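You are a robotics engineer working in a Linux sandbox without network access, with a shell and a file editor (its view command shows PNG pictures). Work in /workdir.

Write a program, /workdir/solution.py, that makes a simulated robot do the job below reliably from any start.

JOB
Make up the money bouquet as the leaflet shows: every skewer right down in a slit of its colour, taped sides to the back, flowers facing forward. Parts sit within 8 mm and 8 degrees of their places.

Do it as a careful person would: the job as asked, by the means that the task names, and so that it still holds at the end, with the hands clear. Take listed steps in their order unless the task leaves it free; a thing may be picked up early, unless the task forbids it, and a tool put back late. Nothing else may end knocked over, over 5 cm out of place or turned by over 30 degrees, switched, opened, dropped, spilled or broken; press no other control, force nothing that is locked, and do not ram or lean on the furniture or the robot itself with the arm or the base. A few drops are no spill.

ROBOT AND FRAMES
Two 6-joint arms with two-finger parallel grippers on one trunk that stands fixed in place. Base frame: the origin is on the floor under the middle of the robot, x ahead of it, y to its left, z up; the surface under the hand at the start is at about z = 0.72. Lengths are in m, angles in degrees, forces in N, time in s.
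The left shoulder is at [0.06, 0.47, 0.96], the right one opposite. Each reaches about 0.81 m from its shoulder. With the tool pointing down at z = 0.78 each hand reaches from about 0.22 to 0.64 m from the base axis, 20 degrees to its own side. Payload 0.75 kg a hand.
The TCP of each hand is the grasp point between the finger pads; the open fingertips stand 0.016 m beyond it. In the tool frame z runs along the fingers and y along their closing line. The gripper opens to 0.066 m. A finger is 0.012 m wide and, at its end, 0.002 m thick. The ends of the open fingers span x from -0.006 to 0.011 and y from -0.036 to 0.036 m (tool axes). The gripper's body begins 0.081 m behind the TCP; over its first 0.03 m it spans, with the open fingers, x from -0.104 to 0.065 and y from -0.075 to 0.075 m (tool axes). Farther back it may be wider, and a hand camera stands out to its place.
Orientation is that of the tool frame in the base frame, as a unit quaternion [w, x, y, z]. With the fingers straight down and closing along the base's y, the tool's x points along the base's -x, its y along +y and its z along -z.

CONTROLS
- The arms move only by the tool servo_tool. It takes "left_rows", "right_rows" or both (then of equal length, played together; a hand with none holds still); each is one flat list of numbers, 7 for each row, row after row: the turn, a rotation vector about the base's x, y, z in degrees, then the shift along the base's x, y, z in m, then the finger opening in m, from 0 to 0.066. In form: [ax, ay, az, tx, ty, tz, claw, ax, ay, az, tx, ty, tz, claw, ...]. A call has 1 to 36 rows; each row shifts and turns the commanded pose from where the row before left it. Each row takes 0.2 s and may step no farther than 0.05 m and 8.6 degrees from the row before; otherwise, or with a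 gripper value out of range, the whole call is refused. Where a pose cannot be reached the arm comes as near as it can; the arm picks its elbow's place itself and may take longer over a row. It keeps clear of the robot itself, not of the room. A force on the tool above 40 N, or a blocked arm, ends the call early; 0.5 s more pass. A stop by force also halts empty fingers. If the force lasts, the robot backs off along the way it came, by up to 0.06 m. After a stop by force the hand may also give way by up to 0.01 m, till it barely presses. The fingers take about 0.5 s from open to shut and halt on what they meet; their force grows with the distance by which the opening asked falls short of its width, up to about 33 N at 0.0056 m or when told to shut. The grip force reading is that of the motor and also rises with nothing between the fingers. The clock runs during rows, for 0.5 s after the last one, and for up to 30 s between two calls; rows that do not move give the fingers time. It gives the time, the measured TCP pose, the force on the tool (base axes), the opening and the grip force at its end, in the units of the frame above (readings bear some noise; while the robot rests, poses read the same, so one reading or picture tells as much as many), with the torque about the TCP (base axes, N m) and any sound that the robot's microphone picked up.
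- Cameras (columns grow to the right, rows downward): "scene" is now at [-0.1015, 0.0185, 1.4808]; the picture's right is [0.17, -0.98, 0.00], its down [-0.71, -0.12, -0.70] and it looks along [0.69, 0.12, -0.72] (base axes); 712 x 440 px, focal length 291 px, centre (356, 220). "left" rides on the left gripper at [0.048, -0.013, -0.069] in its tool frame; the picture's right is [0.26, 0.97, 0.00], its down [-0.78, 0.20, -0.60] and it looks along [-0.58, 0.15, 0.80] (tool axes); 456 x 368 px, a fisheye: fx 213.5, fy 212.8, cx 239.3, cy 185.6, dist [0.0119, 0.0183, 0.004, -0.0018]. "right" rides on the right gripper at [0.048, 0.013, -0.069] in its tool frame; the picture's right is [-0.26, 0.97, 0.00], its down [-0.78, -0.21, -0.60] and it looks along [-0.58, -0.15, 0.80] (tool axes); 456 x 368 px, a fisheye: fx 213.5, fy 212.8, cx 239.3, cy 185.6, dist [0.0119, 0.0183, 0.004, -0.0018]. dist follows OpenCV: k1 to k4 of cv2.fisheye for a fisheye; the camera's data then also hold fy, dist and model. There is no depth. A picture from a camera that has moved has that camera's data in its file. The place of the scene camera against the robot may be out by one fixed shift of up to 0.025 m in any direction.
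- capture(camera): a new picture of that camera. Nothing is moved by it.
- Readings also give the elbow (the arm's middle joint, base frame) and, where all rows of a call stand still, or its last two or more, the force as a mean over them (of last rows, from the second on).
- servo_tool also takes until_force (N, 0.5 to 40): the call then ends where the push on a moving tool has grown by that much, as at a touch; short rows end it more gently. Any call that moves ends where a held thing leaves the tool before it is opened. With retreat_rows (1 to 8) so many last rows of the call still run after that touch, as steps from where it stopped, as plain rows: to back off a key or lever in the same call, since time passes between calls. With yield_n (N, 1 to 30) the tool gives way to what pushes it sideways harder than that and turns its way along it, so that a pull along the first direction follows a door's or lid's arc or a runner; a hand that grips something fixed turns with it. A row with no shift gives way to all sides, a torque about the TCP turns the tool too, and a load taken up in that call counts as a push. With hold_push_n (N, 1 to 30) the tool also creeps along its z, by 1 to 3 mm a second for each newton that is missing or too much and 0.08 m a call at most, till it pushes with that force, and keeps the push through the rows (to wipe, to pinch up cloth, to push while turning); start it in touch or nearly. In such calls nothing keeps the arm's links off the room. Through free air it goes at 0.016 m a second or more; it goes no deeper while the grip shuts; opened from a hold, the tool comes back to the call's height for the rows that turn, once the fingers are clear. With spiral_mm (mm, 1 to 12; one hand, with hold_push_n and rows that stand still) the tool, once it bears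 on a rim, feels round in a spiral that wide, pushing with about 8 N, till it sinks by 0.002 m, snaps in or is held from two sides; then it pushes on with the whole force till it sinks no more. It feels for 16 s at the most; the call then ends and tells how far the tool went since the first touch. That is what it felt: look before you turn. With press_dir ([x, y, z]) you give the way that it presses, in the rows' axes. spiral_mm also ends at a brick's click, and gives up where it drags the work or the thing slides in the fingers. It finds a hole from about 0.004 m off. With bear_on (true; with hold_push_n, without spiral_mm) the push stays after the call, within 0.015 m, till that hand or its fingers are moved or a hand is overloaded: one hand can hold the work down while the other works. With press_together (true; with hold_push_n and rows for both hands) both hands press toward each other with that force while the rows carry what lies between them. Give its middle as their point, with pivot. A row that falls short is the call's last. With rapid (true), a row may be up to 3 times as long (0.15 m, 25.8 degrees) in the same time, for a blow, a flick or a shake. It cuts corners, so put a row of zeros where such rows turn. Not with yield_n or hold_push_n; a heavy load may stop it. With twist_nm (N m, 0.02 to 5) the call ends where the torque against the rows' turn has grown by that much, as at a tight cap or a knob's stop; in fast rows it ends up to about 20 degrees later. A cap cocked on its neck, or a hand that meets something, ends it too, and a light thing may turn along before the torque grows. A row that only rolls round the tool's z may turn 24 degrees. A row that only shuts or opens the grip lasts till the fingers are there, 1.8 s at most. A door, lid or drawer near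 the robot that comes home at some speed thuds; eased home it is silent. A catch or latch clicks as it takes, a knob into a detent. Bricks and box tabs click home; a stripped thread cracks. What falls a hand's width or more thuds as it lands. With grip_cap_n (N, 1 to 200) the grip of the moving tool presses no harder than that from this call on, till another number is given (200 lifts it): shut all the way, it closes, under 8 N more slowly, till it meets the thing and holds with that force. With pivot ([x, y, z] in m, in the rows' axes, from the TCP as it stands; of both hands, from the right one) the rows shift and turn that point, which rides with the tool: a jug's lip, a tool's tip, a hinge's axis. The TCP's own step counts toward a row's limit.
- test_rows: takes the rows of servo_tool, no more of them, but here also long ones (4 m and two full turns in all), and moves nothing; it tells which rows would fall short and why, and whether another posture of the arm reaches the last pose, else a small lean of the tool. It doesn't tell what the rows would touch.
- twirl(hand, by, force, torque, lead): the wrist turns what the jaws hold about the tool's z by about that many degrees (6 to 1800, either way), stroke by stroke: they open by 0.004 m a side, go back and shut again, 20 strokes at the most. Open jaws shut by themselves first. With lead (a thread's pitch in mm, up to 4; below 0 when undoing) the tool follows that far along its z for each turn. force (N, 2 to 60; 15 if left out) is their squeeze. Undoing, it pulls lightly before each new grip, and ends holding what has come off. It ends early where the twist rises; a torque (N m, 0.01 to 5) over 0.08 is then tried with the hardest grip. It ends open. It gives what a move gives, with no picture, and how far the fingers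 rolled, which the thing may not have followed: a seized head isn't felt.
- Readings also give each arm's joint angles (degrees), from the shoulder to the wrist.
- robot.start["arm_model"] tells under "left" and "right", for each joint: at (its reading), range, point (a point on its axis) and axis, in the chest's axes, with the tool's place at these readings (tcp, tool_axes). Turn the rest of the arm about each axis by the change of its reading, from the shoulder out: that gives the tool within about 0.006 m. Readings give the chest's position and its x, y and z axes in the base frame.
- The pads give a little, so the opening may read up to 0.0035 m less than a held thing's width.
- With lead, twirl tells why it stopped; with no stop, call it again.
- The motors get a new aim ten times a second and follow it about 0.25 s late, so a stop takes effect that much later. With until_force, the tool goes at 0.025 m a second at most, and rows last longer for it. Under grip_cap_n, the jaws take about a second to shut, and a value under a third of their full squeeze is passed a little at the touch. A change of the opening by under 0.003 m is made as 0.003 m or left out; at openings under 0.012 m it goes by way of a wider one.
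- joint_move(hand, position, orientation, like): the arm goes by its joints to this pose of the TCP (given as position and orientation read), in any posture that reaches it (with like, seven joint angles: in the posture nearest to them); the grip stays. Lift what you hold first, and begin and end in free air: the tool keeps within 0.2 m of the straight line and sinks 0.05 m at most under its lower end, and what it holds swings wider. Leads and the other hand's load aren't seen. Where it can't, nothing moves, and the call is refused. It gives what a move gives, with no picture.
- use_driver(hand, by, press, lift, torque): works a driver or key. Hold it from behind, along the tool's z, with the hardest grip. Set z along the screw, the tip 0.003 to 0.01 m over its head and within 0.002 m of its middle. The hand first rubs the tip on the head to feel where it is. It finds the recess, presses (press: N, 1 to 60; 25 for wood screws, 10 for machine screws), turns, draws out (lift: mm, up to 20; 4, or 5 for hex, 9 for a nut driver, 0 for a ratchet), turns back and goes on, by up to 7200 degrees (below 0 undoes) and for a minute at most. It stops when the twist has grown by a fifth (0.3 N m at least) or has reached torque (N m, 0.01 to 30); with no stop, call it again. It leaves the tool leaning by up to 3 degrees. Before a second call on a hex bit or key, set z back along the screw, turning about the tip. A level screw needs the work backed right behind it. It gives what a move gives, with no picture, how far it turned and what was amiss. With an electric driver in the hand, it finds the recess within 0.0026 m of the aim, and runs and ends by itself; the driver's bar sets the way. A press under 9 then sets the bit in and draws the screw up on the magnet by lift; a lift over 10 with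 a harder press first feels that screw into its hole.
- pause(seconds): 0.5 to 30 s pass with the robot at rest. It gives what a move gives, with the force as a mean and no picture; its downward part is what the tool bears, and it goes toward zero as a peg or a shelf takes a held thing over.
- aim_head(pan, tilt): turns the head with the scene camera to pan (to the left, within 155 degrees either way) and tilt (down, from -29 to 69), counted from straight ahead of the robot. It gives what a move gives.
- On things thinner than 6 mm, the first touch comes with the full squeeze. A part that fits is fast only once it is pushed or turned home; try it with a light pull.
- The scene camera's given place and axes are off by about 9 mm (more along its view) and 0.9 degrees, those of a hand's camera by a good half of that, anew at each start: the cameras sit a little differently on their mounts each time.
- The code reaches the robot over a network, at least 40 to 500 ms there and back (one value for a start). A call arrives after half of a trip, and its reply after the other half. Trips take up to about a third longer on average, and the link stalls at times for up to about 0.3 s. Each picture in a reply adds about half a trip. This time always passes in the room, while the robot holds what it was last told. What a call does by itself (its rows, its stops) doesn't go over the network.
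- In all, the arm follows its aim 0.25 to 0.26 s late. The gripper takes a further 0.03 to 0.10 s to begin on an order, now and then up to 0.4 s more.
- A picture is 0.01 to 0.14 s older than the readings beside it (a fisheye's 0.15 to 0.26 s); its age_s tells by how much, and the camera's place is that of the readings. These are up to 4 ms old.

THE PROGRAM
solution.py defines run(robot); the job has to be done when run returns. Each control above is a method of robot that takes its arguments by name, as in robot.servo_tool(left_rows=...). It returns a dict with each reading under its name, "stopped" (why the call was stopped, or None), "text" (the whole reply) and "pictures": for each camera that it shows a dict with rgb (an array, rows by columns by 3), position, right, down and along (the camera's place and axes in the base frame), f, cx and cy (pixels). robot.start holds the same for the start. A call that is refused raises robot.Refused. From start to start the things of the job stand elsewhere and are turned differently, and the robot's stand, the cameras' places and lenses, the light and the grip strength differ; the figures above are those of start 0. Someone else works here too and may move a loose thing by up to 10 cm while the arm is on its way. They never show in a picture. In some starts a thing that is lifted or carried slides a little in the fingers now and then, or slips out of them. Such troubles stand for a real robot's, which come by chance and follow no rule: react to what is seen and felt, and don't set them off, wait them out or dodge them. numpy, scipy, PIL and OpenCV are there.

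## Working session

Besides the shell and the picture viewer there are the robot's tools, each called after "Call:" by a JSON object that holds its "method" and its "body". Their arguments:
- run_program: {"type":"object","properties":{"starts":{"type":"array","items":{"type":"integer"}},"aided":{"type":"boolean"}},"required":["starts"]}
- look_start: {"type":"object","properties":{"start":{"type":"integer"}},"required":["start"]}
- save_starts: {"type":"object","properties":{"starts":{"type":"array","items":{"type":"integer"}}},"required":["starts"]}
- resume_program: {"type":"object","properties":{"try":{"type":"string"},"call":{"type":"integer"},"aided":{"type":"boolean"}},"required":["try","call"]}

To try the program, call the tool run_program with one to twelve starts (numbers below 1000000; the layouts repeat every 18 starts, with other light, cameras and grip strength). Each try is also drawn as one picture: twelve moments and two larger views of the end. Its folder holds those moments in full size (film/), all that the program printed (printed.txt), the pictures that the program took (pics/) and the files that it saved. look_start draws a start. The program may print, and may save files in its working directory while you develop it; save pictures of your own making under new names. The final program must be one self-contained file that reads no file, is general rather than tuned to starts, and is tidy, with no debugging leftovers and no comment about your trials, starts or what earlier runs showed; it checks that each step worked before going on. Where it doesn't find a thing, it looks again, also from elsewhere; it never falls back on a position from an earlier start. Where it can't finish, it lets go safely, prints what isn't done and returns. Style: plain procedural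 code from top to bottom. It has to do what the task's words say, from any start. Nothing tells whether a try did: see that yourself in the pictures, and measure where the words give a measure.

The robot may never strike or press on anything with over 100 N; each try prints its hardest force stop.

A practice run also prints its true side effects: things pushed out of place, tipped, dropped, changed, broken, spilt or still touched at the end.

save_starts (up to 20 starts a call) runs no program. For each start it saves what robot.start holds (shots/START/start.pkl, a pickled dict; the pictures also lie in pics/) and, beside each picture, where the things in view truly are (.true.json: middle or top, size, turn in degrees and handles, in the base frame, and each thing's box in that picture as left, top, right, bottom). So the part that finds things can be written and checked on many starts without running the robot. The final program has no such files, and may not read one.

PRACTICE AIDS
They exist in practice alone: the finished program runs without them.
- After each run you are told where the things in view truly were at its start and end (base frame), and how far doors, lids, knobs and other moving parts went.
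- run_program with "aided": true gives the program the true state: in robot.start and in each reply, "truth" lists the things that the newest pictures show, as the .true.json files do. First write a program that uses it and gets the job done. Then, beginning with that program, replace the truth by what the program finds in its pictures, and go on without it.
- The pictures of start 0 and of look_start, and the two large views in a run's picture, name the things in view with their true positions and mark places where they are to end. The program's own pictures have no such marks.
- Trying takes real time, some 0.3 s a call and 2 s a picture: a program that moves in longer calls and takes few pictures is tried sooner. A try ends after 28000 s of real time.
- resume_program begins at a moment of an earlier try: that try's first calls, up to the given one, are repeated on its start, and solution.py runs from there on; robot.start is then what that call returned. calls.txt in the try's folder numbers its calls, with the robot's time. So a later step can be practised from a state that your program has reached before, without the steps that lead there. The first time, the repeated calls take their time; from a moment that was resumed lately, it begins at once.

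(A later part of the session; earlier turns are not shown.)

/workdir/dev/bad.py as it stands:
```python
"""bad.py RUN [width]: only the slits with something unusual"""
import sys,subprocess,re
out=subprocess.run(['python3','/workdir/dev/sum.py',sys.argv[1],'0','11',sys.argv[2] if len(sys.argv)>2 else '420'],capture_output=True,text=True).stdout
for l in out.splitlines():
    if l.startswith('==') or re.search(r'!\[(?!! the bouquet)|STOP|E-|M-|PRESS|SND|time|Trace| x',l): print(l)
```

```bash
cd /workdir; cat src/a_head.py src/b_move.py
```

```text
"""Make up the money bouquet: every skewer goes, face forward, into the slit of its colour."""
from itertools import product

import cv2
import numpy as np
from scipy import ndimage
from scipy.optimize import least_squares, linear_sum_assignment
from scipy.sparse.csgraph import dijkstra
from scipy.spatial import cKDTree
from scipy.spatial.distance import cdist
from scipy.spatial.transform import Rotation

HANDS = ('left', 'right')
SIDE = {'left': 1.0, 'right': -1.0}
OTHER = {'left': 'right', 'right': 'left'}
UP = np.array([0.0, 0.0, 1.0])
RANDOM = np.random.default_rng(1)

# Everything that is learnt while the program runs.
W = {}


class Trouble(Exception):
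    """A step did not work out."""


# ---------------------------------------------------------------- geometry

def turn(axis, angle):
    """Rotation(s) by angle (radians) about x, y or z (axis 0, 1, 2)."""
    angle = np.asarray(angle, float)
    i, j = (axis + 1) % 3, (axis + 2) % 3
    R = np.zeros(angle.shape + (3, 3))
    R[..., axis, axis] = 1
    R[..., i, i] = R[..., j, j] = np.cos(angle)
    R[..., j, i] = np.sin(angle)
    R[..., i, j] = -R[..., j, i]
    return R


def spin(axis, degrees):
    return turn(axis, np.radians(degrees))


def frame(R=np.eye(3), p=(0, 0, 0)):
    T = np.eye(4)
    T[:3, :3], T[:3, 3] = R, p
    return T


def inverse(T):
    return frame(T[:3, :3].T, -T[:3, :3].T @ T[:3, 3])


def apply(T, points):
    return np.asarray(points, float) @ T[:3, :3].T + T[:3, 3]


def shifted(T, step):
    return frame(T[:3, :3], T[:3, 3] + step)


def nudge(x):
    """The frame of a small motion: rotation vector, then shift."""
    return frame(cv2.Rodrigues(np.array(x[:3], float))[0], x[3:6])


def rotvec(R):
    return Rotation.from_matrix(R).as_rotvec()


def gap(A, B):
    """The small motion, in A's axes, that takes frame A to frame B."""
    D = inverse(A) @ B
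    return np.r_[rotvec(D[:3, :3]), D[:3, 3]]


def unit(v):
    v = np.asarray(v, float)
    return v / (np.linalg.norm(v, axis=-1, keepdims=True) + 1e-12)


def norm(v):
    return np.linalg.norm(v, axis=-1)


# ---------------------------------------------------------------- arms

UPPER_ARM, FOREARM, HAND_LENGTH = np.array([0.06, 0, 0.3]), 0.3, 0.1996
JOINT_LOW = np.radians([-170, -98, 20, -168, -100, -168])
JOINT_HIGH = np.radians([170, 68, 170, 168, 120, 168])
LEAST_BEND = np.radians(12)
LEVEL = np.array([[0, 0, 1.0], [0, 1, 0], [-1, 0, 0]])


def shoulder(hand):
    return np.array([0.06, 0.47 * SIDE[hand], 0.96])


def links(hand, q):
    """Tool rotation, TCP, wrist, elbow and the crook of the upper arm, for one or many postures."""
    q, s = np.asarray(q), SIDE[hand]
    upper = turn(2, -s * q[..., 0]) @ turn(1, q[..., 1])
    fore = upper @ turn(1, q[..., 2] - np.pi / 2)
    palm = fore @ turn(0, -s * q[..., 3]) @ turn(1, q[..., 4]) @ turn(0, -s * q[..., 5])
    elbow = shoulder(hand) + upper @ UPPER_ARM
    wrist = elbow + FOREARM * fore[..., 0]
    return palm @ LEVEL, wrist + HAND_LENGTH * palm[..., 0], wrist, elbow, elbow - UPPER_ARM[0] * upper[..., 0]


def forward(hand, q):
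    return frame(*links(hand, q)[:2])


def solve(hand, T, bend):
    """The posture with the wrist bent this way (1 or -1) that gives a tool pose; None beyond the arm's length."""
    s, upper = SIDE[hand], norm(UPPER_ARM)
    palm = T[:3, :3] @ LEVEL.T
    w = T[:3, 3] - HAND_LENGTH * palm[:, 0] - shoulder(hand)
    d = norm(w)
    if not 0.05 < d < upper + FOREARM - 1e-4:
        return None
    heading, rise = np.arctan2(w[1], w[0]), np.arctan2(w[2], np.hypot(w[0], w[1]))
    a = np.arccos((upper ** 2 + d * d - FOREARM ** 2) / (2 * upper * d))
    b = np.arccos((FOREARM ** 2 + d * d - upper ** 2) / (2 * FOREARM * d))
    q2 = np.pi / 2 - rise - a - np.arctan2(UPPER_ARM[0], UPPER_ARM[2])
    M = (turn(2, heading) @ turn(1, b - rise)).T @ palm
    return np.array([-s * heading, q2, b - rise + np.pi / 2 - q2, -s * np.arctan2(bend * M[1, 0], -bend * M[2, 0]),
                     bend * np.arccos(np.clip(M[0, 0], -1, 1)), -s * np.arctan2(bend * M[0, 1], bend * M[0, 2])])


def in_range(hand, q, slack=0):
    """Whether postures lie well within the joints' ranges, with the wrist not straight."""
    motor = q - W['offset'][hand]
    return np.all((motor > JOINT_LOW - slack) & (motor < JOINT_HIGH + slack), -1) & (abs(motor[..., 4]) > LEAST_BEND - slack)


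def posture(hand, T, bend, slack=0):
    """The posture for a tool pose, or None if the arm cannot take it."""
    q = solve(hand, T, bend)
    return q if q is not None and in_range(hand, q, slack) and (q[4] - W['offset'][hand][4]) * bend > 0 else None


def aimed(heading, pitch, roll=0.0):
    """Tool rotation: fingers towards heading, pitched down; at roll 0 the camera is under them."""
    return spin(2, heading) @ spin(1, pitch) @ spin(0, roll) @ LEVEL


def read_pose(reply, hand):
    w, x, y, z = reply[hand + '_orientation']
    return frame(Rotation.from_quat([x, y, z, w]).as_matrix(), reply[hand + '_position'])


def read_joints(reply, hand):
    """The motors' angles, refined with the more finely given TCP position."""
    q = np.radians(np.delete(reply[hand + '_joint angles'], 2))
    tcp = links(hand, np.vstack([q, q + 1e-5 * np.eye(6)]))[1]
    J = (tcp[1:] - tcp[0]).T / 1e-5
    return q + J.T @ np.linalg.solve(J @ J.T + 0.05 * np.eye(3), reply[hand + '_position'] - tcp[0])


# ---------------------------------------------------------------- cameras

def given_camera(pic):
    u, _, v = np.linalg.svd(np.array([pic['right'], pic['down'], pic['along']]).T)
    return frame(u @ v, pic['position'])


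def lens_factor(pic, angle):
    k, a2 = pic['dist'], angle * angle
    return 1 + a2 * (k[0] + a2 * (k[1] + a2 * (k[2] + a2 * k[3])))


def project(pic, points, camera=None):
    """Pixels of points, seen from the picture's camera or from the given camera pose."""
    camera = pic['camera'] if camera is None else camera
    P = (np.asarray(points, float) - camera[:3, 3]) @ camera[:3, :3]
    if pic.get('dist') is None:
        scale = 1 / np.maximum(P[..., 2], 1e-3)
    else:
        r = np.hypot(P[..., 0], P[..., 1]) + 1e-12
        angle = np.arctan2(r, P[..., 2])
        scale = angle * lens_factor(pic, np.minimum(angle, 1.6)) / r
    return np.stack([pic['cx'] + pic['f'] * scale * P[..., 0],
                     pic['cy'] + pic.get('fy', pic['f']) * scale * P[..., 1]], -1)


def rays(pic, pixels):
    """Unit directions, in the base frame, through pixels."""
    pixels = np.asarray(pixels, float)
    x, y = (pixels[..., 0] - pic['cx']) / pic['f'], (pixels[..., 1] - pic['cy']) / pic.get('fy', pic['f'])
    r = np.hypot(x, y) + 1e-12
    angle = np.arctan(r)
    if pic.get('dist') is not None:
        for _ in range(8):
            angle = r / lens_factor(pic, angle)
    return np.stack([np.sin(angle) * x / r, np.sin(angle) * y / r, np.cos(angle)], -1) @ pic['camera'][:3, :3].T


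def on_level(pic, pixels, height):
    """Where the rays through pixels meet a level plane."""
    d, origin = rays(pic, pixels), pic['camera'][:3, 3]
    return origin + d * ((height - origin[2]) / np.minimum(d[..., 2], -1e-3))[..., None]


def sample(image, pixels):
    """The image's values at pixels (any shape, ending in 2)."""
    flat = np.asarray(pixels, np.float32).reshape(-1, 2)
    count = len(flat)
    flat = np.resize(flat, (count // 1024 + 1, 1024, 2))
    values = cv2.remap(image, flat, None, cv2.INTER_LINEAR, borderMode=cv2.BORDER_CONSTANT)
    return values.reshape((-1,) + image.shape[2:])[:count].reshape(np.shape(pixels)[:-1] + image.shape[2:])


# ---------------------------------------------------------------- moving

JOINT_STIFFNESS = np.array([80, 80, 80, 50, 40, 40])


def take_reply(reply):
    W['reply'] = reply
    for hand in HANDS:
        W['motors'][hand] = read_joints(reply, hand)


def joints(hand):
    """The arm's true posture."""
    return W['motors'][hand] + W['offset'][hand]


def tool(hand):
    return forward(hand, joints(hand))


def drag(hand, q):
    """By how much the arm's weight bends the joints from their commands, and by how much friction holds them back."""
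    _, _, wrist, elbow, _ = links(hand, q)
    outward = turn(2, -SIDE[hand] * q[0])[:, 0]
    sag = np.array([0, (2.2 * wrist + 0.5 * elbow - 2.7 * shoulder(hand)) @ outward, 2.1 * (wrist - elbow) @ outward, 0, 0, 0])
    return np.radians(sag), np.radians([0.15, max(0.3, 0.75 * sag[1]), 0.5, 0.22, 0.25, 0.2])


def command_for(hand, q, way):
    """The command that brings the arm to rest at posture q when its joints come from the given ways."""
    sag, friction = drag(hand, q)
    return q - W['offset'][hand] + friction * way - sag + W['trim'][hand]


def play(hand, commands, claw=None, rest=1, **options):
    """Run through joint commands as rows; False if the robot stopped or fell short."""
    claw = W['claw'][hand] if claw is None else claw
    poses = [forward(hand, q) for q in [W['command'][hand]] + list(commands)]
    rows = [[*np.degrees(rotvec(B[:3, :3] @ A[:3, :3].T)), *(B[:3, 3] - A[:3, 3]), claw] for A, B in zip(poses, poses[1:])]
    rows += [[0, 0, 0, 0, 0, 0, claw]] * rest
    W['claw'][hand] = claw
    for first in range(0, len(rows), 36):
        flat = [float(value) for row in rows[first:first + 36] for value in row]
        reply = W['robot'].servo_tool(**{hand + '_rows': flat}, **options)
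        take_reply(reply)
        if reply['stopped'] or any('out of reach' in key for key in reply):
            W['command'][hand] = W['motors'][hand]
            by_joints(hand, joints(hand))
            if 'left the tool' in (reply['stopped'] or '') and held(hand):
                lose(held(hand))
            return False
    if len(commands):
        W['command'][hand] = commands[-1]
    return True


def by_joints(hand, q):
    """Go by the joints to a nearby posture. Unlike rows, this passes a straight wrist and sets the command afresh."""
    W['trim'][hand], W['way'][hand] = np.zeros(6), np.zeros(6)
    command = command_for(hand, q, 0)
    T = forward(hand, command)
    try:
        take_reply(W['robot'].joint_move(hand=hand, position=T[:3, 3].tolist(),
                                         orientation=np.roll(Rotation.from_matrix(T[:3, :3]).as_quat(), 1).tolist(),
                                         like=np.degrees(np.insert(command, 2, 0)).tolist()))
    except W['robot'].Refused:
        return False
    W['command'][hand] = W['motors'][hand] if W['reply']['stopped'] else command
    return not W['reply']['stopped']


def divide(hand, path, step):
    """Postures along a path, so close together that the tool goes no farther than step from one to the next."""
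    out = [path[0]]
    for a, b in zip(path, path[1:]):
        R, tcp = links(hand, np.linspace(a, b, 9))[:2]
        angle = norm(rotvec(R[1:] @ R[:-1].transpose(0, 2, 1))).max() * 8
        count = int(max(norm(np.diff(tcp, axis=0)).max() * 8 / step, angle / (step * 3), abs(b - a).max() / (step * 4))) + 1
        out += list(np.linspace(a, b, count + 1)[1:])
    return out


def lead_for(hand, q, force):
    """By how much the soft joints' commands must lead for the TCP to exert this force."""
    tcp = links(hand, np.vstack([q, q + 1e-5 * np.eye(6)]))[1]
    return (tcp[1:] - tcp[0]) @ force / 1e-5 / JOINT_STIFFNESS


def follow(hand, path, step=0.03, learn=0.7, force=np.zeros(3), **options):
    """Move from the present posture through the postures of path, allowing for friction and sag."""
    before = joints(hand)
    path, way, commands = divide(hand, [before] + list(path), step), W['way'][hand], []
    for a, b in zip(path, path[1:]):
        way = np.where(abs(b - a) > 2e-4, np.sign(b - a), way)
        commands.append(command_for(hand, b, way) + lead_for(hand, b, force))
    if not play(hand, divide(hand, [W['command'][hand]] + commands, 0.042)[1:], **options):
        return False
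    W['way'][hand] = way
    W['trim'][hand] = np.clip(W['trim'][hand] + learn * (path[-1] - joints(hand)), -0.035, 0.035)
    return True


def straight(hand, q, T):
    """Postures that take the tool from posture q in a straight line to T; None if some are out of reach."""
    start = forward(hand, q)
    d = gap(start, T)
    count = int(max(norm(d[3:]) / 0.01, norm(d[:3]) / 0.06)) + 1
    path = [posture(hand, start @ nudge(d * (k + 1) / count), np.sign(q[4]), 0.07) for k in range(count)]
    if any(p is None for p in path) or abs(np.diff([q] + path, axis=0)).max() > 0.6:
        return None
    return path


def glide(hand, T, step=0.012, **options):
    path = straight(hand, joints(hand), T)
    if path is None:
        raise Trouble('out of reach')
    return follow(hand, path, step, **options)


def creep(hand, step, point=(0, 0, 0), twist=(0, 0, 0)):
    """Shift the command by a small step and turn it about a point of the tool, both in the base's axes."""
    old, way = W['command'][hand], W['way'][hand]
    C = forward(hand, old)
    R = nudge([*twist, 0, 0, 0])[:3, :3] @ C[:3, :3]
    new = solve(hand, frame(R, apply(C, point) + step - R @ point), np.sign(old[4]))
    if new is None or abs(new - old).max() > 0.5:
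        raise Trouble('out of reach')
    if abs(new[1] - old[1]) > 0.0008:
        # The shoulder follows a change of direction only once the command has crossed its friction.
        back = np.sign(new[1] - old[1]) - way[1]
        new[1] += 0.85 * back * drag(hand, new)[1][1]
        way[1] += back
    if not play(hand, divide(hand, [old, new], 0.005)[1:], rest=0):
        raise Trouble('the hand met something')


def home_in(hand, T, heading, distances, point=(0, 0, 0), within=0.001):
    """Bring a point of the tool to its place in pose T by way of stops at these distances before it; gives the miss.

    The joints' friction stays the same as long as they keep going one way, so each step can correct the last.
    """
    for stop in (*distances, 0, 0, 0, 0):
        miss = apply(T, point) - stop * heading - apply(tool(hand), point)
        along = miss @ heading
        if not stop and norm(miss - along * heading) < within and along < 1.5 * within:
            break
        creep(hand, 0.8 * (miss - along * heading) + 0.9 * max(along, 0.3 * along) * heading, point,
              rotvec(T[:3, :3] @ tool(hand)[:3, :3].T) * (0.7 if stop > 0.003 else 0))
    note_trim(hand)
    return apply(tool(hand), point) - apply(T, point)


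def note_trim(hand):
    """Take the command as the right one for where the arm now stands free."""
    error = W['command'][hand] - command_for(hand, joints(hand), W['way'][hand])
    W['trim'][hand] = np.clip(W['trim'][hand] + error, -0.02, 0.02)


def grip(hand, opening, **options):
    """Set the fingers; gives the opening that they come to."""
    play(hand, [], opening, rest=3, **options)
    return W['reply'][hand + '_opening']


def unhidden(pic, hand, claw):
    """A mask of the picture that leaves out the hand's own fingers."""
    mask, balls, camera = np.ones(pic['image'].shape[:2], np.float32), hand_balls(hand, claw)[:42], camera_in_tool(hand)
    for centre, radius in zip(project(pic, balls[:, :3], camera), pic['f'] * balls[:, 3] / norm(balls[:, :3] - camera[:3, 3])):
        cv2.circle(mask, (int(centre[0]), int(centre[1])), int(radius * 1.15), 0, -1)
    return mask


def picture(name):
    """A new picture, with its camera's best known pose."""
    pic = dict(W['robot'].capture(camera=name)['pictures'][name])
    pic['image'], pic['name'] = np.asarray(pic['rgb'], np.float32), name
    if name in HANDS:
        pic['motors'] = W['motors'][name]
        pic['camera'] = tool(name) @ camera_in_tool(name)
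        pic['open'] = unhidden(pic, name, W['reply'][name + '_opening'])
    else:
        pic['camera'], pic['open'] = given_camera(pic), np.ones(pic['image'].shape[:2], np.float32)
    return pic


def wake(robot):
    """Set up what is known from the first readings."""
    W.update(robot=robot, views=[], parts=[], racks=[], last_seen={}, shadows={}, motors={})
    W.update(whites={hand: [] for hand in HANDS}, bound_for={hand: [] for hand in HANDS})
    take_reply(robot.start)
    W['claw'] = {hand: 0.066 for hand in HANDS}
    for key in ('offset', 'mount_error', 'trim', 'way'):
        W[key] = {hand: np.zeros(6) for hand in HANDS}
    W['command'] = {hand: command_for(hand, joints(hand), 0) for hand in HANDS}
    W['mount'] = {hand: inverse(tool(hand)) @ given_camera(robot.start['pictures'][hand]) for hand in HANDS}
```

```bash
cd /workdir; cat src/g_stick.py; cat src/f_look.py
```

```text
# ---------------------------------------------------------------- measuring a skewer

def chroma(pic, colours):
    """Red over green and green over blue, as logarithms, with the camera's colour cast taken out."""
    whites = W['whites'].get(pic['name'])
    level = np.log(colours / (np.median(whites, 0) if whites else 1) + 8)
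    return level[..., 0] - level[..., 1], level[..., 1] - level[..., 2]


def like_stick(pic, colours, kind):
    """How much colours are like a bamboo skewer's, or a daisy's stem's (0 to 1)."""
    a, b = chroma(pic, colours)
    if 'daisy' in kind:
        return np.exp(-((a + 0.24) / 0.17) ** 2 - ((b - 0.58) / 0.3) ** 2)
    return np.exp(-((a - 0.21) / 0.17) ** 2 - ((b - a - 0.32) / 0.2) ** 2)


def ridge(like, half, flank):
    """By how much a stripe of this half width (in columns) stands out from both its flanks."""
    u = np.arange(-int(half + flank) - 1, int(half + flank) + 2)
    inner = np.clip(half + 0.5 - abs(u), 0, 1)
    outer = np.clip(half + flank + 0.5 - abs(u), 0, 1) - inner
    mean = [ndimage.correlate1d(like, w / w.sum(), axis=-1, mode='nearest') for w in (inner, outer * (u < 0), outer * (u > 0))]
    return mean[0] - np.maximum(mean[1], mean[2])


def stick_end(like, s, near, reach, sign):
    """Where, within reach of near, the stick's colour begins (sign 1) or ends (-1) along the line; None if unclear."""
    inside, outside = [np.mean([np.roll(like, -way * k) for k in range(1, count)], 0) for way, count in ((sign, 14), (-sign, 8))]
    step = np.where(abs(s - near) < reach, inside - outside, 0)
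    best = step.argmax()
    return s[best] if step[best] > 0.3 and outside[best] < 0.4 * inside[best] else None


def other_sticks(T):
    """Points along the bare skewers of all parts but the one at pose T."""
    lines = [apply(pose_of(part), np.arange(part['sunk'], KINDS[part['kind']][2], 0.001)[:, None] * UP)
             for part in W['parts'] if norm(pose_of(part)[:3, 3] - T[:3, 3]) > 0.014]
    return np.vstack(lines + [(0, 0, -10)])


def find_stick(pic, T, kind, span, reach, swing):
    """Find a skewer near where pose T puts it, up to reach aside and swing (radians) askew.

    span is the stretch of it that may be in view. Gives rays to two points of its middle line and, if that is
    seen, to its point; or None if it is not found.
    """
    eye, cell, middle = pic['camera'][:3, 3], 0.0003, np.mean(span)
    across = unit(np.cross(T[:3, 2], apply(T, (0, 0, middle)) - eye))
    s, u = np.arange(-reach - 0.01, span[1] + 0.01, 0.0006), np.arange(-1, 1, cell)
    u = u[abs(u) < reach + swing * np.ptp(span) / 2 + 0.007]

    def point(s, u):
        return T[:3, 3] + np.multiply.outer(s, T[:3, 2]) + np.multiply.outer(u, across)

    pixel = norm(point(middle, 0) - eye) / pic['f']
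    half = max(abs(across @ T[:3, :2]) @ STICK_HALF, pixel)
    colours = sample(pic['image'], project(pic, point(*np.meshgrid(s, u, indexing='ij'))))
    like = like_stick(pic, colours, kind)
    if half < 2 * pixel:
        # A thin stick is blurred with what is behind it.
        crisp = np.maximum(2.2 * colours - 1.2 * ndimage.gaussian_filter1d(colours, 1.5 * pixel / cell, axis=1), 0)
        like = np.maximum(like, like_stick(pic, ndimage.gaussian_filter1d(crisp, 2, axis=0), kind))
    # Where other skewers stand behind it, neither its line nor its point can be told.
    normal, others = np.cross(across, T[:3, 2]), other_sticks(T) - eye
    depth = (others @ normal) / ((T[:3, 3] - eye) @ normal)
    others = (others / np.maximum(depth, 0.01)[:, None] + eye - T[:3, 3]) @ np.c_[T[:3, 2], across]
    apart = cKDTree(others).query(np.stack(np.meshgrid(s, u, indexing='ij'), -1), distance_upper_bound=0.012)[0]
    apart = np.float32(np.minimum(apart, 0.012))
    stripes = np.float32(np.maximum(ridge(like, half / cell, max(0.002, 2 * pixel) / cell), 0) * (apart > 0.002))
    rows, best = (s > span[0]) & (s < span[1]), (0, 0, 0)
    for slope in np.arange(-swing, swing + 1e-9, 0.005):
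        columns = np.arange(len(u)) + (slope * (s[rows] - middle) / cell)[:, None]
        score = sample(stripes, np.stack(np.broadcast_arrays(columns, np.flatnonzero(rows)[:, None]), -1)).mean(0)
        score *= (abs(u) < reach) * (1 - 0.3 * (u / reach) ** 2) * (1 - 0.2 * (slope / swing) ** 2)
        best = max(best, (score.max(), u[score.argmax()], slope))
    line = best[1] + best[2] * (s - middle)
    path = np.stack([(line - u[0]) / cell, np.arange(len(s))], -1)
    strength = sample(stripes, path) * rows
    if (strength > 0.15).sum() * 0.0006 < min(0.008 + reach, 0.016, 0.5 * np.ptp(span)):
        return None
    marks = list(np.interp((0.12, 0.88), np.cumsum(strength) / strength.sum(), s))
    end = stick_end(sample(np.float32(like), path), s, 0, reach + 0.002, 1)
    if end is not None and span[0] < 0.01 and sample(apart, path)[abs(s - end - 0.001) < 0.004].min() > 2 * half:
        marks.append(end)
    return [unit(point(at, np.interp(at, s, line)) - eye) for at in marks]


def laid_flat(kind, T):
    """The pose nearest to T in which a part lies flat on the table."""
    x, z, half = UP * np.sign(T[2, 0]), unit(T[:3, 2] * (1, 1, 0)), KINDS[kind][2] / 2
    height = W['plate'][2, 3] - TABLE_DROP + (KINDS[kind][4] - STICK_HALF[0] if x[2] > 0 else STICK_HALF[0])
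    return frame(np.c_[x, np.cross(z, x), z], np.r_[apply(T, UP * half)[:2], height] - half * z)


def lies_flat(kind, T):
    return abs(T[2, 2]) < 0.03 and abs(T[2, 3] - laid_flat(kind, T)[2, 3]) < 0.004


def fit_stick(kind, T, sightings, shift, swing):
    """The pose near T that agrees best with sightings (eye, rays), its uncertainty across and along, the rays that fit."""
    pivot, doubt = frame(p=(0, 0, KINDS[kind][2] / 2)), np.repeat([swing, shift], [2, 3])
    seen = [(eye, way, k == 2) for eye, ways in sightings for k, way in enumerate(ways)]
    if lies_flat(kind, T):
        doubt[1:3] = 0.01, 0.0015

    def posed(x):
        return T @ pivot @ nudge([x[0], x[1], 0, *x[2:]]) @ inverse(pivot)

    def misfit(x):
        P, misses = inverse(posed(x)), list(x / doubt)
        for eye, way, is_point in seen:
            eye, way = apply(P, eye), P[:3, :3] @ way
            flat, error = norm(way[:2]), 0.0002 + 0.0015 * norm(eye - pivot[:3, 3])
            if is_point:
                misses.append((eye[2] - way[2] * (eye[:2] @ way[:2]) / flat ** 2 - 0.0008) * flat / 1.5 / error)
            else:
                misses.append((eye[0] * way[1] - eye[1] * way[0]) / flat / error)
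        return np.array(misses)

    while True:
        fit = least_squares(misfit, np.zeros(5), x_scale=[0.02, 0.02, 0.001, 0.001, 0.001], loss='soft_l1', f_scale=1.5)
        if abs(fit.fun[5:]).max(initial=0) < 3.5:
            break
        del seen[abs(fit.fun[5:]).argmax()]
    spread = np.linalg.inv(fit.jac.T @ fit.jac + 1e-6 * np.eye(5))
    return posed(fit.x), np.sqrt(np.linalg.eigvalsh(spread[2:4, 2:4])[-1]), np.sqrt(spread[4, 4]), len(seen)


def bare_span(part):
    """The stretch of a part's skewer that is neither in a slit nor behind the body."""
    return part['sunk'] + 0.005, KINDS[part['kind']][2] - (0.02 if 'daisy' in part['kind'] else 0.002)


def stick_targets(part):
    low, high = bare_span(part)
    return apply(pose_of(part), [(0, 0, s) for s in np.linspace(low - 0.003, min(high, low + 0.05), 6)])


def view_stick(part, hand, earlier, by_plate):
    """Take a picture of a part's skewer, from another side than the earlier ones (places of the eye)."""
    T, targets = pose_of(part), stick_targets(part)
    centre, others = targets[1], other_sticks(T)[::5]
    sides = [unit(np.cross(T[:3, 2], eye - centre)) for eye in earlier]

    def rate(q, eye):
        way = unit(eye - centre)
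        side, backdrop = np.cross(T[:3, 2], way), norm(np.cross(others - centre, way)).min()
        return (0.8 * effort(hand, q) + 6 * norm(eye - centre) + 3 * max(0.7 - side @ side, 0) + max(0.6 - 60 * backdrop, 0)
                + 2.5 * max([(unit(side) @ other) ** 2 for other in sides], default=0) + 4 * by_plate * max(0.45 - way[2], 0))

    sight = surroundings(hand, without=part, extra=part_boxes(part['kind'], T)[1:])
    targets = np.vstack([targets, targets[:2]] + [plate_targets()[1::2]] * by_plate)
    return look(hand, targets, around(centre, 0.11, 0.26), rate, sight)


def in_view(part, hand):
    """Whether a hand's camera, as it stands, has a good view of a part's skewer."""
    targets = stick_targets(part)
    sight = surroundings(hand, without=part, extra=part_boxes(part['kind'], pose_of(part))[1:])
    return norm(targets[0] - tool(hand)[:3, 3]) < 0.22 and in_sight(hand, joints(hand), targets, sight).mean() > 0.6


def examine(part, hand, shift, swing, by_plate=False, fine=0.001):
    """Measure a part's pose with a hand's camera, and the holder's if it helps; False if it is not where expected."""
    guess, eyes, sightings, hits, missed = pose_of(part), [], [], 0, 0
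    at_rest = [h for h in (part['hand'], hand) if h and (h != hand or in_view(part, hand))]
    for name in at_rest + [None] * 4:
        pic = picture(name) if name else view_stick(part, hand, eyes, by_plate)
        if pic is None:
            break
        if by_plate:
            set_by_plate(pic)
        ways = find_stick(pic, guess, part['kind'], bare_span(part), 3 * shift, 3 * swing)
        if ways or pic['name'] == hand:
            eyes.append(pic['camera'][:3, 3])
        if pic['name'] == hand:
            hits, missed = hits + bool(ways), missed + (not ways)
        if ways:
            sightings.append((pic['camera'][:3, 3], ways))
            T, across, along, _ = fit_stick(part['kind'], guess, sightings, shift, swing)
            if hits and across < fine and (along < 0.0021 or part['sunk']):
                missed = 0
                break
        if missed > 2:
            break
    if hits and hits >= missed:
        set_pose(part, T)
    return bool(hits and hits >= missed)


def glance(part, hand):
    """Correct a part's pose by one picture from where a hand stands; False if the skewer is not where expected."""
    pic, T = picture(hand), pose_of(part)
    ways = find_stick(pic, T, part['kind'], bare_span(part), 0.006, 0.06)
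    if ways:
        set_pose(part, fit_stick(part['kind'], T, [(pic['camera'][:3, 3], ways)], 0.0015, 0.025)[0])
    return bool(ways)


def body_begins(pic, kind, T):
    """Where along the skewer, seen from the front, the body begins; None if that is not seen."""
    body, thickness = KINDS[kind][2], KINDS[kind][4]
    s = np.arange(body - 0.045, body + 0.065, 0.0006)
    if 'daisy' in kind:
        head = apply(T, np.stack(np.broadcast_arrays(-thickness / 2, np.linspace(-0.016, 0.016, 9), s[:, None]), -1))
        like = like_tint(pic, sample(pic['image'], project(pic, head)), TINTS[kind]).mean(1)
        like = ndimage.uniform_filter1d(np.minimum(like, like.max() / 2), 68)
        return s[like > 0.97 * like.max()].mean() - 0.02 if like.max() > 0.05 else None
    line = apply(T, np.stack(np.broadcast_arrays(-STICK_HALF[0], np.array([-0.001, 0, 0.001]), s[:, None]), -1))
    like = like_stick(pic, sample(pic['image'], project(pic, line)), kind).mean(1)
    for at in s[(s > body - 0.03) & (s < body + 0.025)][::4]:
        end = stick_end(like, s, at, 0.0035, -1)
        if end is not None and abs(end - at) < 0.0025:
            eye = apply(inverse(T), pic['camera'][:3, 3])
            return end - (eye[2] - end) / eye[0] * (thickness / 2 - 2 * STICK_HALF[0])
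    return None


def depth_in(pic, part):
    """How deep a picture from the front shows a part to stand in its slit; None if it does not show it there."""
    kind, S = part['kind'], slit_frame(part['slit'])
    set_by_plate(pic)
    T = raised(S, -part['sunk'])
    ways = find_stick(pic, T, kind, bare_span(part), 0.005, 0.12)
    if not ways:
        return None
    T = fit_stick(kind, T, [(pic['camera'][:3, 3], ways)], 0.003, 0.05)[0]
    begin = body_begins(pic, kind, T)
    if begin is None:
        return None
    T = raised(T, begin - KINDS[kind][2])
    if not runs_into(part['slit'], T) or body_match(kind, T, [pic]) < 0.06:
        return None
    part['pose'] = T
    return -apply(inverse(S), T[:3, 3])[2]


def runs_into(slit, T):
    """Whether a skewer at pose T is in line with a slit."""
    T = inverse(slit_frame(slit)) @ T
    return (abs(T[:2, 3] - T[:2, 2] * T[2, 3] / T[2, 2]) < (0.004, 0.0045)).all() and T[2, 2] > np.cos(np.radians(9))


def seen_depth(part, hand, earlier):
    """Look from the front, away from earlier places of the eye, how deep a part stands in its slit."""
    kind, T = part['kind'], part['pose']
    body, tinted = KINDS[kind][2], TINTS[kind][4]
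    targets = apply(T, [(-KINDS[kind][4] * (s > body), 0, s)
                        for s in (body - 0.018, body - 0.01, body - 0.003, body + 0.004, tinted + 0.01, tinted + 0.03)])

    def rate(q, eye):
        way = unit(eye - targets[2]) @ T[:3, :3]
        return (0.8 * effort(hand, q) + 6 * norm(eye - targets[2]) + 3 * (1 + way[0]) + 4 * (way[2] - 0.1) ** 2
                + sum(max(1 - norm(eye - other) / 0.06, 0) for other in earlier))

    eyes = targets[2] + unit(RANDOM.normal(size=(350, 3)) * 0.4 - T[:3, 0]) * RANDOM.uniform(0.12, 0.24, (350, 1))
    pic = look(hand, np.vstack([targets, targets, plate_targets()[1::2]]), eyes, rate, surroundings(hand, without=part))
    if pic is None:
        return None
    earlier.append(pic['camera'][:3, 3])
    return depth_in(pic, part)


def set_by_plate(pic):
    """Take a camera's pose from the plate in its picture, where that is well seen."""
    sighting = sight_plate(pic)
    if sighting:
        pic['camera'] = W['plate'] @ sighting[0]
    return sighting


def set_pose(part, T):
    if part['hand']:
        part['hold'] = inverse(tool(part['hand'])) @ T
    part['pose'] = T


# ---------------------------------------------------------------- looking

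def around(centre, near, far, count=350):
    """Places for a camera round a point, mostly above it."""
    ways = unit(RANDOM.normal(size=(count, 3)) + (-0.4, 0, 0.5))
    return centre + ways * RANDOM.uniform(near, far, (count, 1))


def in_sight(hand, q, targets, scene):
    """Which of the targets the hand's camera sees at posture q."""
    camera = forward(hand, q) @ camera_in_tool(hand)
    ways, far = unit(targets - camera[:3, 3]), norm(targets - camera[:3, 3])
    steps = np.minimum(np.arange(0.022, far.max(), 0.006), far[:, None] - 0.012)
    line = camera[:3, 3] + ways[:, None] * steps[..., None]
    fingers = hand_balls(hand, W['reply'][hand + '_opening'])[:42]
    own = cdist(line[:, :20].reshape(-1, 3), apply(forward(hand, q), fingers[:, :3])) - fingers[:, 3]
    return ((distance(line, scene).min(1) > 0.003) & (own.reshape(len(line), -1).min(1) > 0.001)
            & (ways @ camera[:3, 2] > 0.7))


def viewpoints(hand, targets, eyes, rate, sight, room=0.02):
    """Postures, best first, from which the hand's camera sees the targets; rate(q, eye) gives their cost."""
    centre, mount, options = targets.mean(0), camera_in_tool(hand)[:3, 3], []
    for eye in np.repeat(eyes, 3, 0):
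        x, y, z = unit(centre - eye)
        R = aimed(np.degrees(np.arctan2(y, x)), -np.degrees(np.arcsin(z)), RANDOM.uniform(-180, 180))
        R = R @ spin(1, RANDOM.uniform(-5, 20))
        for bend in (1, -1):
            q = posture(hand, frame(R, eye - R @ mount), bend)
            if q is not None:
                options.append((rate(q, eye) + strain(hand, q), q))
    options, scene, seen = sorted(options, key=first), surroundings(hand), []
    for cost, q in options:
        if len(seen) >= 12 or seen and cost > min(seen, key=first)[0]:
            break
        if clearance(hand, q, scene, W['reply'][hand + '_opening'])[0] > room:
            share = in_sight(hand, q, targets, sight).mean()
            if share > 0.45:
                seen.append((cost + 3 * (1 - share), q))
    return [q for _, q in sorted(seen, key=first)]


def look(hand, targets, eyes, rate, sight=None, room=0.02):
    """Go to a good viewpoint and take a picture; None if there is none."""
    for q in viewpoints(hand, targets, eyes, rate, sight or surroundings(hand), room)[:2]:
        try:
            travel(hand, q)
        except Trouble:
            continue
        play(hand, [])
        return picture(hand)
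    return None


def effort(hand, q):
    return norm((q - joints(hand)) * JOINT_REACH)


def park(hand):
    """Take a hand out of the other's way."""
    place = np.array([0.3, 0.46 * SIDE[hand], 1.13])
    if norm(tool(hand)[:3, 3] - place) > 0.06:
        options = [posture(hand, frame(aimed(-heading * SIDE[hand], pitch, roll), place), bend) for heading, pitch, roll, bend
                   in product((-30, 0, 30, 60), (0, 30, 60), range(-180, 180, 45), (1, -1))]
        travel(hand, min((q for q in options if q is not None), key=lambda q: effort(hand, q) + strain(hand, q)))


def plate_targets():
    return apply(W['plate'], [(x, y, 0.004) for x in (-0.025, 0, 0.03) for y in (-0.04, 0, 0.04)])


def sight_plate(pic, reach=0.0):
    """Measure a hand camera's pose against the plate, searching within reach first; None if it is not seen well."""
    plate, doubt, reaches = W['plate'], (0.01, 0.002), (4, 3, 2, 1.5)
    if reach:
        quality, plate = match_plate(pic, plate, reach)
        if quality < 0.4:
            return None
        doubt, reaches = (0.1, 0.02), (8, 6, 4, 3, 2, 1.5, 1.5)
    camera, information, count = fit_plate(pic, inverse(plate) @ pic['camera'], doubt, reaches)
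    return (camera, information, count) if count > (60 if reach else 30) else None


def learn_from(pic, sighting):
    note_view(pic['name'], pic['motors'], *sighting[:2])
    spots = [(0.016, y, 0) for y in (-0.02, 0, 0.02)] + [(x, y, 0) for x in (-0.012, 0) for y in (-0.018, 0.018)]
    white = np.median(sample(pic['image'], project(pic, spots, sighting[0])), 0)
    if white.max() < 245:
        W['whites'][pic['name']].append(white / white.mean())


def find_plate():
    """A first guess of the plate's place, from the head's camera."""
    for pan, tilt in ((0, 48), (-25, 45), (25, 45), (0, 30)):
        take_reply(W['robot'].aim_head(pan=pan, tilt=tilt))
        play('left', [], rest=2)
        quality, plate = match_plate(picture('scene'), frame(p=(0.5, 0, PLATE_HEIGHT)), 0.35, 0.002, (1,), range(-20, 21, 5))
        if quality > 0.6:
            return plate
    raise Trouble('the wrapped foot is not in sight')


def unexplored(height):
    """Boxes for the table's sides, as long as it is not known what stands there."""
    return [box(W['plate'], (-0.25, -1, -0.1), (0.3, 1, height))] + [
        box(W['plate'], (-0.22, y, -0.1), (0.3, y + 0.8, 0.18)) for y in (-0.97, 0.17)]


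def learn_the_arms():
    """View the plate from many postures, first from safely high, and calibrate the arms on it; gives the pictures."""
    pictures = []
    for height, near, far, wanted in ((0.24, 0.3, 0.42, 2), (-0.01, 0.13, 0.3, 10)):
        for hand in HANDS:
            park(OTHER[hand])
            for _ in range(2 * wanted):
                W['racks'] = []
                sight, W['racks'] = surroundings(hand), unexplored(height)
                done = np.array([joints(hand)] + [motors for h, motors, _, _ in W['views'] if h == hand])
                if len(done) > wanted:
                    break
                eyes = around(W['plate'][:3, 3], near, far)
                pic = look(hand, plate_targets(), eyes[unit(eyes - W['plate'][:3, 3])[:, 2] > 0.5],
                           lambda q, eye: 3 * norm(eye - W['plate'][:3, 3]) - 0.4 * norm((done - q) * (2, 2, 2, 1, 1, 1)).min(),
                           sight, 0.03)
                sighting = pic and sight_plate(pic, 0.12 if len(done) < 3 else 0.04)
                if sighting:
                    learn_from(pic, sighting)
                    calibrate()
                    pictures.append(pic)
    if min(sum(view[0] == hand for view in W['views']) for hand in HANDS) < 4:
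        raise Trouble('the plate could not be seen well enough')
    return pictures


def survey_pictures():
    """Pictures of both sides of the table, from the front, from between the racks and from above."""
    pictures, zones = [], W['racks']
    for hand in HANDS[::-1]:
        park(OTHER[hand])
        side = np.array([1, SIDE[hand], 1])
        targets = apply(W['plate'], [side * (x, 0.26, z) for x in (-0.14, -0.05, 0.05) for z in (-0.03, 0.05)])
        for wish in ((-0.2, 0.02, 0.08), (-0.1, 0.05, 0.14), (-0.25, 0.14, 0.16), (-0.22, 0.33, 0.3), (-0.02, 0.46, 0.28)):
            wish, W['racks'] = apply(W['plate'], side * wish), []
            sight, W['racks'] = surroundings(hand), zones
            pictures.append(look(hand, targets, wish + RANDOM.normal(size=(300, 3)) * 0.05,
                                 lambda q, eye: 10 * norm(eye - wish) + 0.3 * effort(hand, q), sight))
    return [pic for pic in pictures if pic]
```

```bash
cd /workdir; cat dev/y1.py; cat dev/mk.sh dev/lg.sh; python3 dev/bad.py 035 400
```

```text
LIMIT=4500
def experiment(robot):
    real_run(robot)
    picture('scene')
#!/bin/bash
cd /workdir; cat src/*.py dev/dbg.py "$@" > solution.py; python3 -m py_compile solution.py
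#!/bin/bash
# lg.sh RUN from to : log between slits, shortened
awk -v a="slit $2 t" -v b="slit $3 t" 'index($0,"CHECK")&&index($0,b){exit} index($0,"CHECK")&&index($0,a){p=1} p' /workdir/runs/$1/log.txt | grep -v "^  jm\|^  add" | sed 's/np.float64//; s/true-est/Δ/; s/\[ */[/g; s/  */ /g; s/; the commanded pose is now the measured one//' | uniq | cut -c1-${4:-200}
== 035_start12
0 (154s) K:lface(s226,a60,u) >front(s74,p20,u) PUTr E+ STOP:None ['row 1 REFUSED STOP:None ['row 1 REFUSED M+ STOP:None ['row 1 REFUSED STOP:None ['row 1 REFUSED STOP:None ['row 1 REFUSED D33.0/32.9
3 (203s) K:lfront(s49,p35,u) PUTl E+ M+ D17.9/18.9 PRESSl D29.8/30.4 PRESSl D32.4/33.0
10 (765s) K:redge(s38,p-180,u) >face(s100,a120,f) PUTl ![the slit is out of reach] >edge(s18,p-160,u) >face(s100,a120,f) PUTl STOPleft ![ipped out of the fingers] settle+ K:rtips(s23,p-20,u<0,0>) STOP:None ["row 12 STOP:None ["row 5 STOP:None ["row 12 ![ee way for the right arm] K:rtips(s47,p-30,u<0,0>) STOP:None ["row 2 ![the hand met something] K:rtips(s63,p-20,u<0,0>) STOP40 ![ingers closed on nothing] K
11 (888s) K:ledge(s18,p160,u) >face(s100,a60,f) PUTr E+ x M-(22) x*2 fihF x fihF ![is no longer in the hand] settle-*2 STOP40 ![sy is nowhere to be seen] REFUSED*3 ![sy is nowhere to be seen] STOPleft settle+ K:none ![ is no way to pick it up] K:none ![ is no way to pick it up] K:none ![ is no way to pick it up] K:none ![ is no way to pick it up] K:none ![ is no way to pick it up] FAILED ![the slits in red,
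== 035_start13
7 (536s) K:rface(s152,a30,f) >front(s68,p20,u) PUTl ![the slit is out of reach] >face(s152,a165,u) >front(s68,p20,u) PUTl ![the slit is out of reach] >face(s152,a165,u) >front(s68,p20,u) PUTl E+ M+ D23.0/23.0 ![reached to press it home] D23.0/23.0 ![reached to press it home] D22.5/23.0 ![reached to press it home] D22.7/23.0 ![reached to press it home] D23.1/23.0 ![reached to press it home] D22.9/23.0 ![rea
10 (227s) K:redge(s18,p-180,u) >face(s100,a120,f) PUTl E+ M+(11) D23.8/23.0 ![reached to press it home] D24.3/23.0 ![reached to press it home] D23.6/23.0 ![reached to press it home] D23.8/23.0 ![reached to press it home] D24.3/23.0 ![reached to press it home] D24.8/23.0 ![reached to press it home] D24.7/23.0 ![reached to press it home] D23.4/23.0 ![reached to press it home] FAILED
11 (265s) K:redge(s18,p160,u) >edge(s48,p-20,f) >face(s100,a60,f) REFUSED PUTr E+ M+(19) D35.3/34.1 ![the slits in purple, red]
== 035_start14
1 (332s) K:lface(s226,a150,f) >front(s49,p30,u) PUTr x*4 fihF fihT ![has moved in the fingers] PUTr E+ M+ D32.4/33.6
5 (1152s) K:rface(s156,a60,u) >edge(s18,p-120,u) >front(s58,p30,u) PUTr STOPleft ![ipped out of the fingers] x ![it is not where it was] x ![it is not where it was] x ![it is not where it was] x ![it is not where it was] x ![it is not where it was] ![rs is nowhere to be seen] settle-*2 ![rs is nowhere to be seen] FAILED
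11 (364s) K:redge(s48,p160,u) ![ingers closed on nothing] x ![it is not where it was] settle+ K:redge(s68,p160,u) >edge(s18,p-60,u) >face(s100,a75,u) PUTr ![ee way for the right arm] PUTr E+ M+(16) D31.4/30.1 ![one: the slits in yellow]
== 035_start15
4 (225s) K:lface(s226,a150,f) >front(s49,p35,u) PUTr E-*2 E+ M+ D33.4/32.8
11 (892s) K:ledge(s38,p-180,u) >face(s100,a75,u) PUTr x*2 ![the slit is out of reach] >edge(s18,p-160,u) >face(s100,a75,u) REFUSED ![ingers closed on nothing] >face(s100,a75,u) ![ingers closed on nothing] >face(s100,a75,u) REFUSED*2 ![ingers closed on nothing] >face(s100,a75,u) ![ingers closed on nothing] >face(s100,a75,u) ![ingers closed on nothing] >face(s100,a75,u) REFUSED ![ingers closed on nothing] >fa
== 035_start16
0 (163s) K:lfront(s72,p40,u) PUTl E- E+ M+ D32.4/32.9
11 (68s) K:redge(s48,p160,u) ![ is no way into the slit]*8 FAILED ![one: the slits in orange]
== 035_start17
1 (182s) K:lface(s226,a150,f) >front(s49,p30,u) STOP:None ["row 5 PUTr E+ M+ D32.5/33.5
4 (164s) K:lface(s226,a150,f) >front(s49,p35,u) PUTr E- E+ M+ D33.1/33.4
7 (308s) K:rface(s152,a60,u) >edge(s18,p-120,u) ![ingers closed on nothing] >edge(s18,p-120,u) >front(s63,p25,u) PUTr E+ M+ D33.6/33.2
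== 035_start21
4 (118s) K:lface(s226,a150,f) >front(s49,p35,u) ![he grasp is out of reach] ![ is no way into the slit]*7 FAILED
11 (100s) K:ledge(s58,p160,u) >face(s100,a60,f) ![he grasp is out of reach] ![ is no way into the slit]*7 FAILED ![he slits in pink, orange]
== 035_start22
2 (184s) K:lface(s226,a75,f) >front(s49,p25,u) REFUSED*3 ![ree way for the left arm] >front(s49,p25,u) PUTr E+ M+ D32.8/33.3
== 035_start24
7 (215s) K:rface(s152,a60,u) >edge(s18,p-120,u) >front(s63,p25,u) PUTr E+ M+ D30.0/29.2 ![reached to press it home] D37.1/29.2
10 (1068s) K:rtips(s63,p170,f<0,0>) >face(s100,a120,f) PUTl E+ x M-(26) x*2 fihF x fihF ![is no longer in the hand] settle-*5 STOPleft ![sy is nowhere to be seen] settle+ K:ltips(s63,p140,f<32,0>) >edge(s18,p-60,u) >face(s100,a120,f) PUTl STOPleft ![ipped out of the fingers] settle+ K:ledge(s18,p-40,u) >edge(s58,p-180,u) >face(s100,a120,f) PUTl E+ M+(14) DNone/33.1 D34.2/33.1
11 (394s) K:ledge(s18,p-180,u) >face(s100,a60,f) PUTr STOPleft ![ipped out of the fingers] settle+ K:ltips(s15,p-150,u<0,0>) >face(s100,a60,f) PUTr E+ M+(15) DNone/33.4 D36.8/33.4 ![! the bouquet is made up]
== 035_start25
10 (460s) K:ltips(s63,p160,u<0,-18>) >edge(s18,p-60,u) >face(s100,a120,f) PUTl STOPleft ![ipped out of the fingers] settle+ K:redge(s18,p-160,u) >face(s100,a120,f) PUTl E+ M+(24) DNone/34.0 D33.8/34.0
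11 (943s) K:rtips(s55,p-40,u<15,0>) >edge(s18,p-120,f) x fihT ![has moved in the fingers] >edge(s18,p-160,u) >face(s100,a75,u) PUTr STOPleft ![ipped out of the fingers] settle+ K:ledge(s18,p-140,f) >face(s100,a75,u) PUTr STOPleft ![ipped out of the fingers] settle- settle+ K:ledge(s18,p-140,u) >face(s100,a75,u) ![ingers closed on nothing] >face(s100,a75,u) ![ingers closed on nothing] >face(s100,a75,u) REFUS
== 035_start28
10 (559s) K:redge(s38,p-140,f) >face(s100,a120,f) x fihT ![has moved in the fingers] >face(s100,a120,f) ![he grasp is out of reach] >face(s100,a120,f) REFUSED ![ingers closed on nothing] >face(s100,a120,f) ![ingers closed on nothing] >face(s100,a120,f) REFUSED ![ingers closed on nothing] >face(s100,a120,f) REFUSED ![ingers closed on nothing] >face(s100,a120,f) ![ingers closed on nothing] >face(s100,a120,f) 
11 (194s) K:ltips(s39,p-180,u<0,0>) >face(s100,a75,u) PUTr E+ M+(20) D34.4/34.0 ![t done: the slits in red]
== 035_start29
1 (228s) K:lface(s226,a150,f) >front(s49,p30,u) PUTr E+ M+ STOP:None ['row 1*3 D32.6/33.3
3 (159s) K:lfront(s49,p40,u) PUTl E-*2 E+ M+ D32.5/33.1
5 (239s) K:rface(s156,a60,u) >edge(s18,p-120,u) >front(s58,p30,u) ![he grasp is out of reach] >front(s68,p20,u) ![he grasp is out of reach] ![ is no way into the slit]*6 FAILED STOP:None ["row 7
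7 (579s) K:rface(s152,a60,u) >edge(s18,p-120,u) STOPleft ![ipped out of the fingers] settle-*4 settle+ x ![it is not where it was] settle+ K:rtips(s15,p-30,u<0,0>) >face(s152,a15,u) ![ee way for the right arm] >face(s152,a15,u) ![ee way for the right arm] >face(s152,a15,u) ![ee way for the right arm] >face(s152,a15,u) ![ee way for the right arm] >face(s152,a15,u) ![ee way for the right arm] >face(s152,a15,
10 (126s) K:none ![ is no way to pick it up] K:none ![ is no way to pick it up] K:none ![ is no way to pick it up] K:none ![ is no way to pick it up] K:none ![ is no way to pick it up] K:none ![ is no way to pick it up] K:none ![ is no way to pick it up] K:none ![ is no way to pick it up] FAILED
11 (899s) K:redge(s68,p-180,u) >edge(s18,p-60,u) >face(s100,a75,u) PUTr x STOPleft ![ipped out of the fingers] settle- settle+ K:redge(s18,p-120,u) >edge(s58,p-0,u) >face(s100,a75,u) ![ingers closed on nothing] >face(s100,a75,u) REFUSED STOPleft ![the hand met something] >face(s100,a75,u) STOPleft ![the hand met something] >face(s100,a75,u) REFUSED ![ingers closed on nothing] >face(s100,a75,u) ![he grasp is
```

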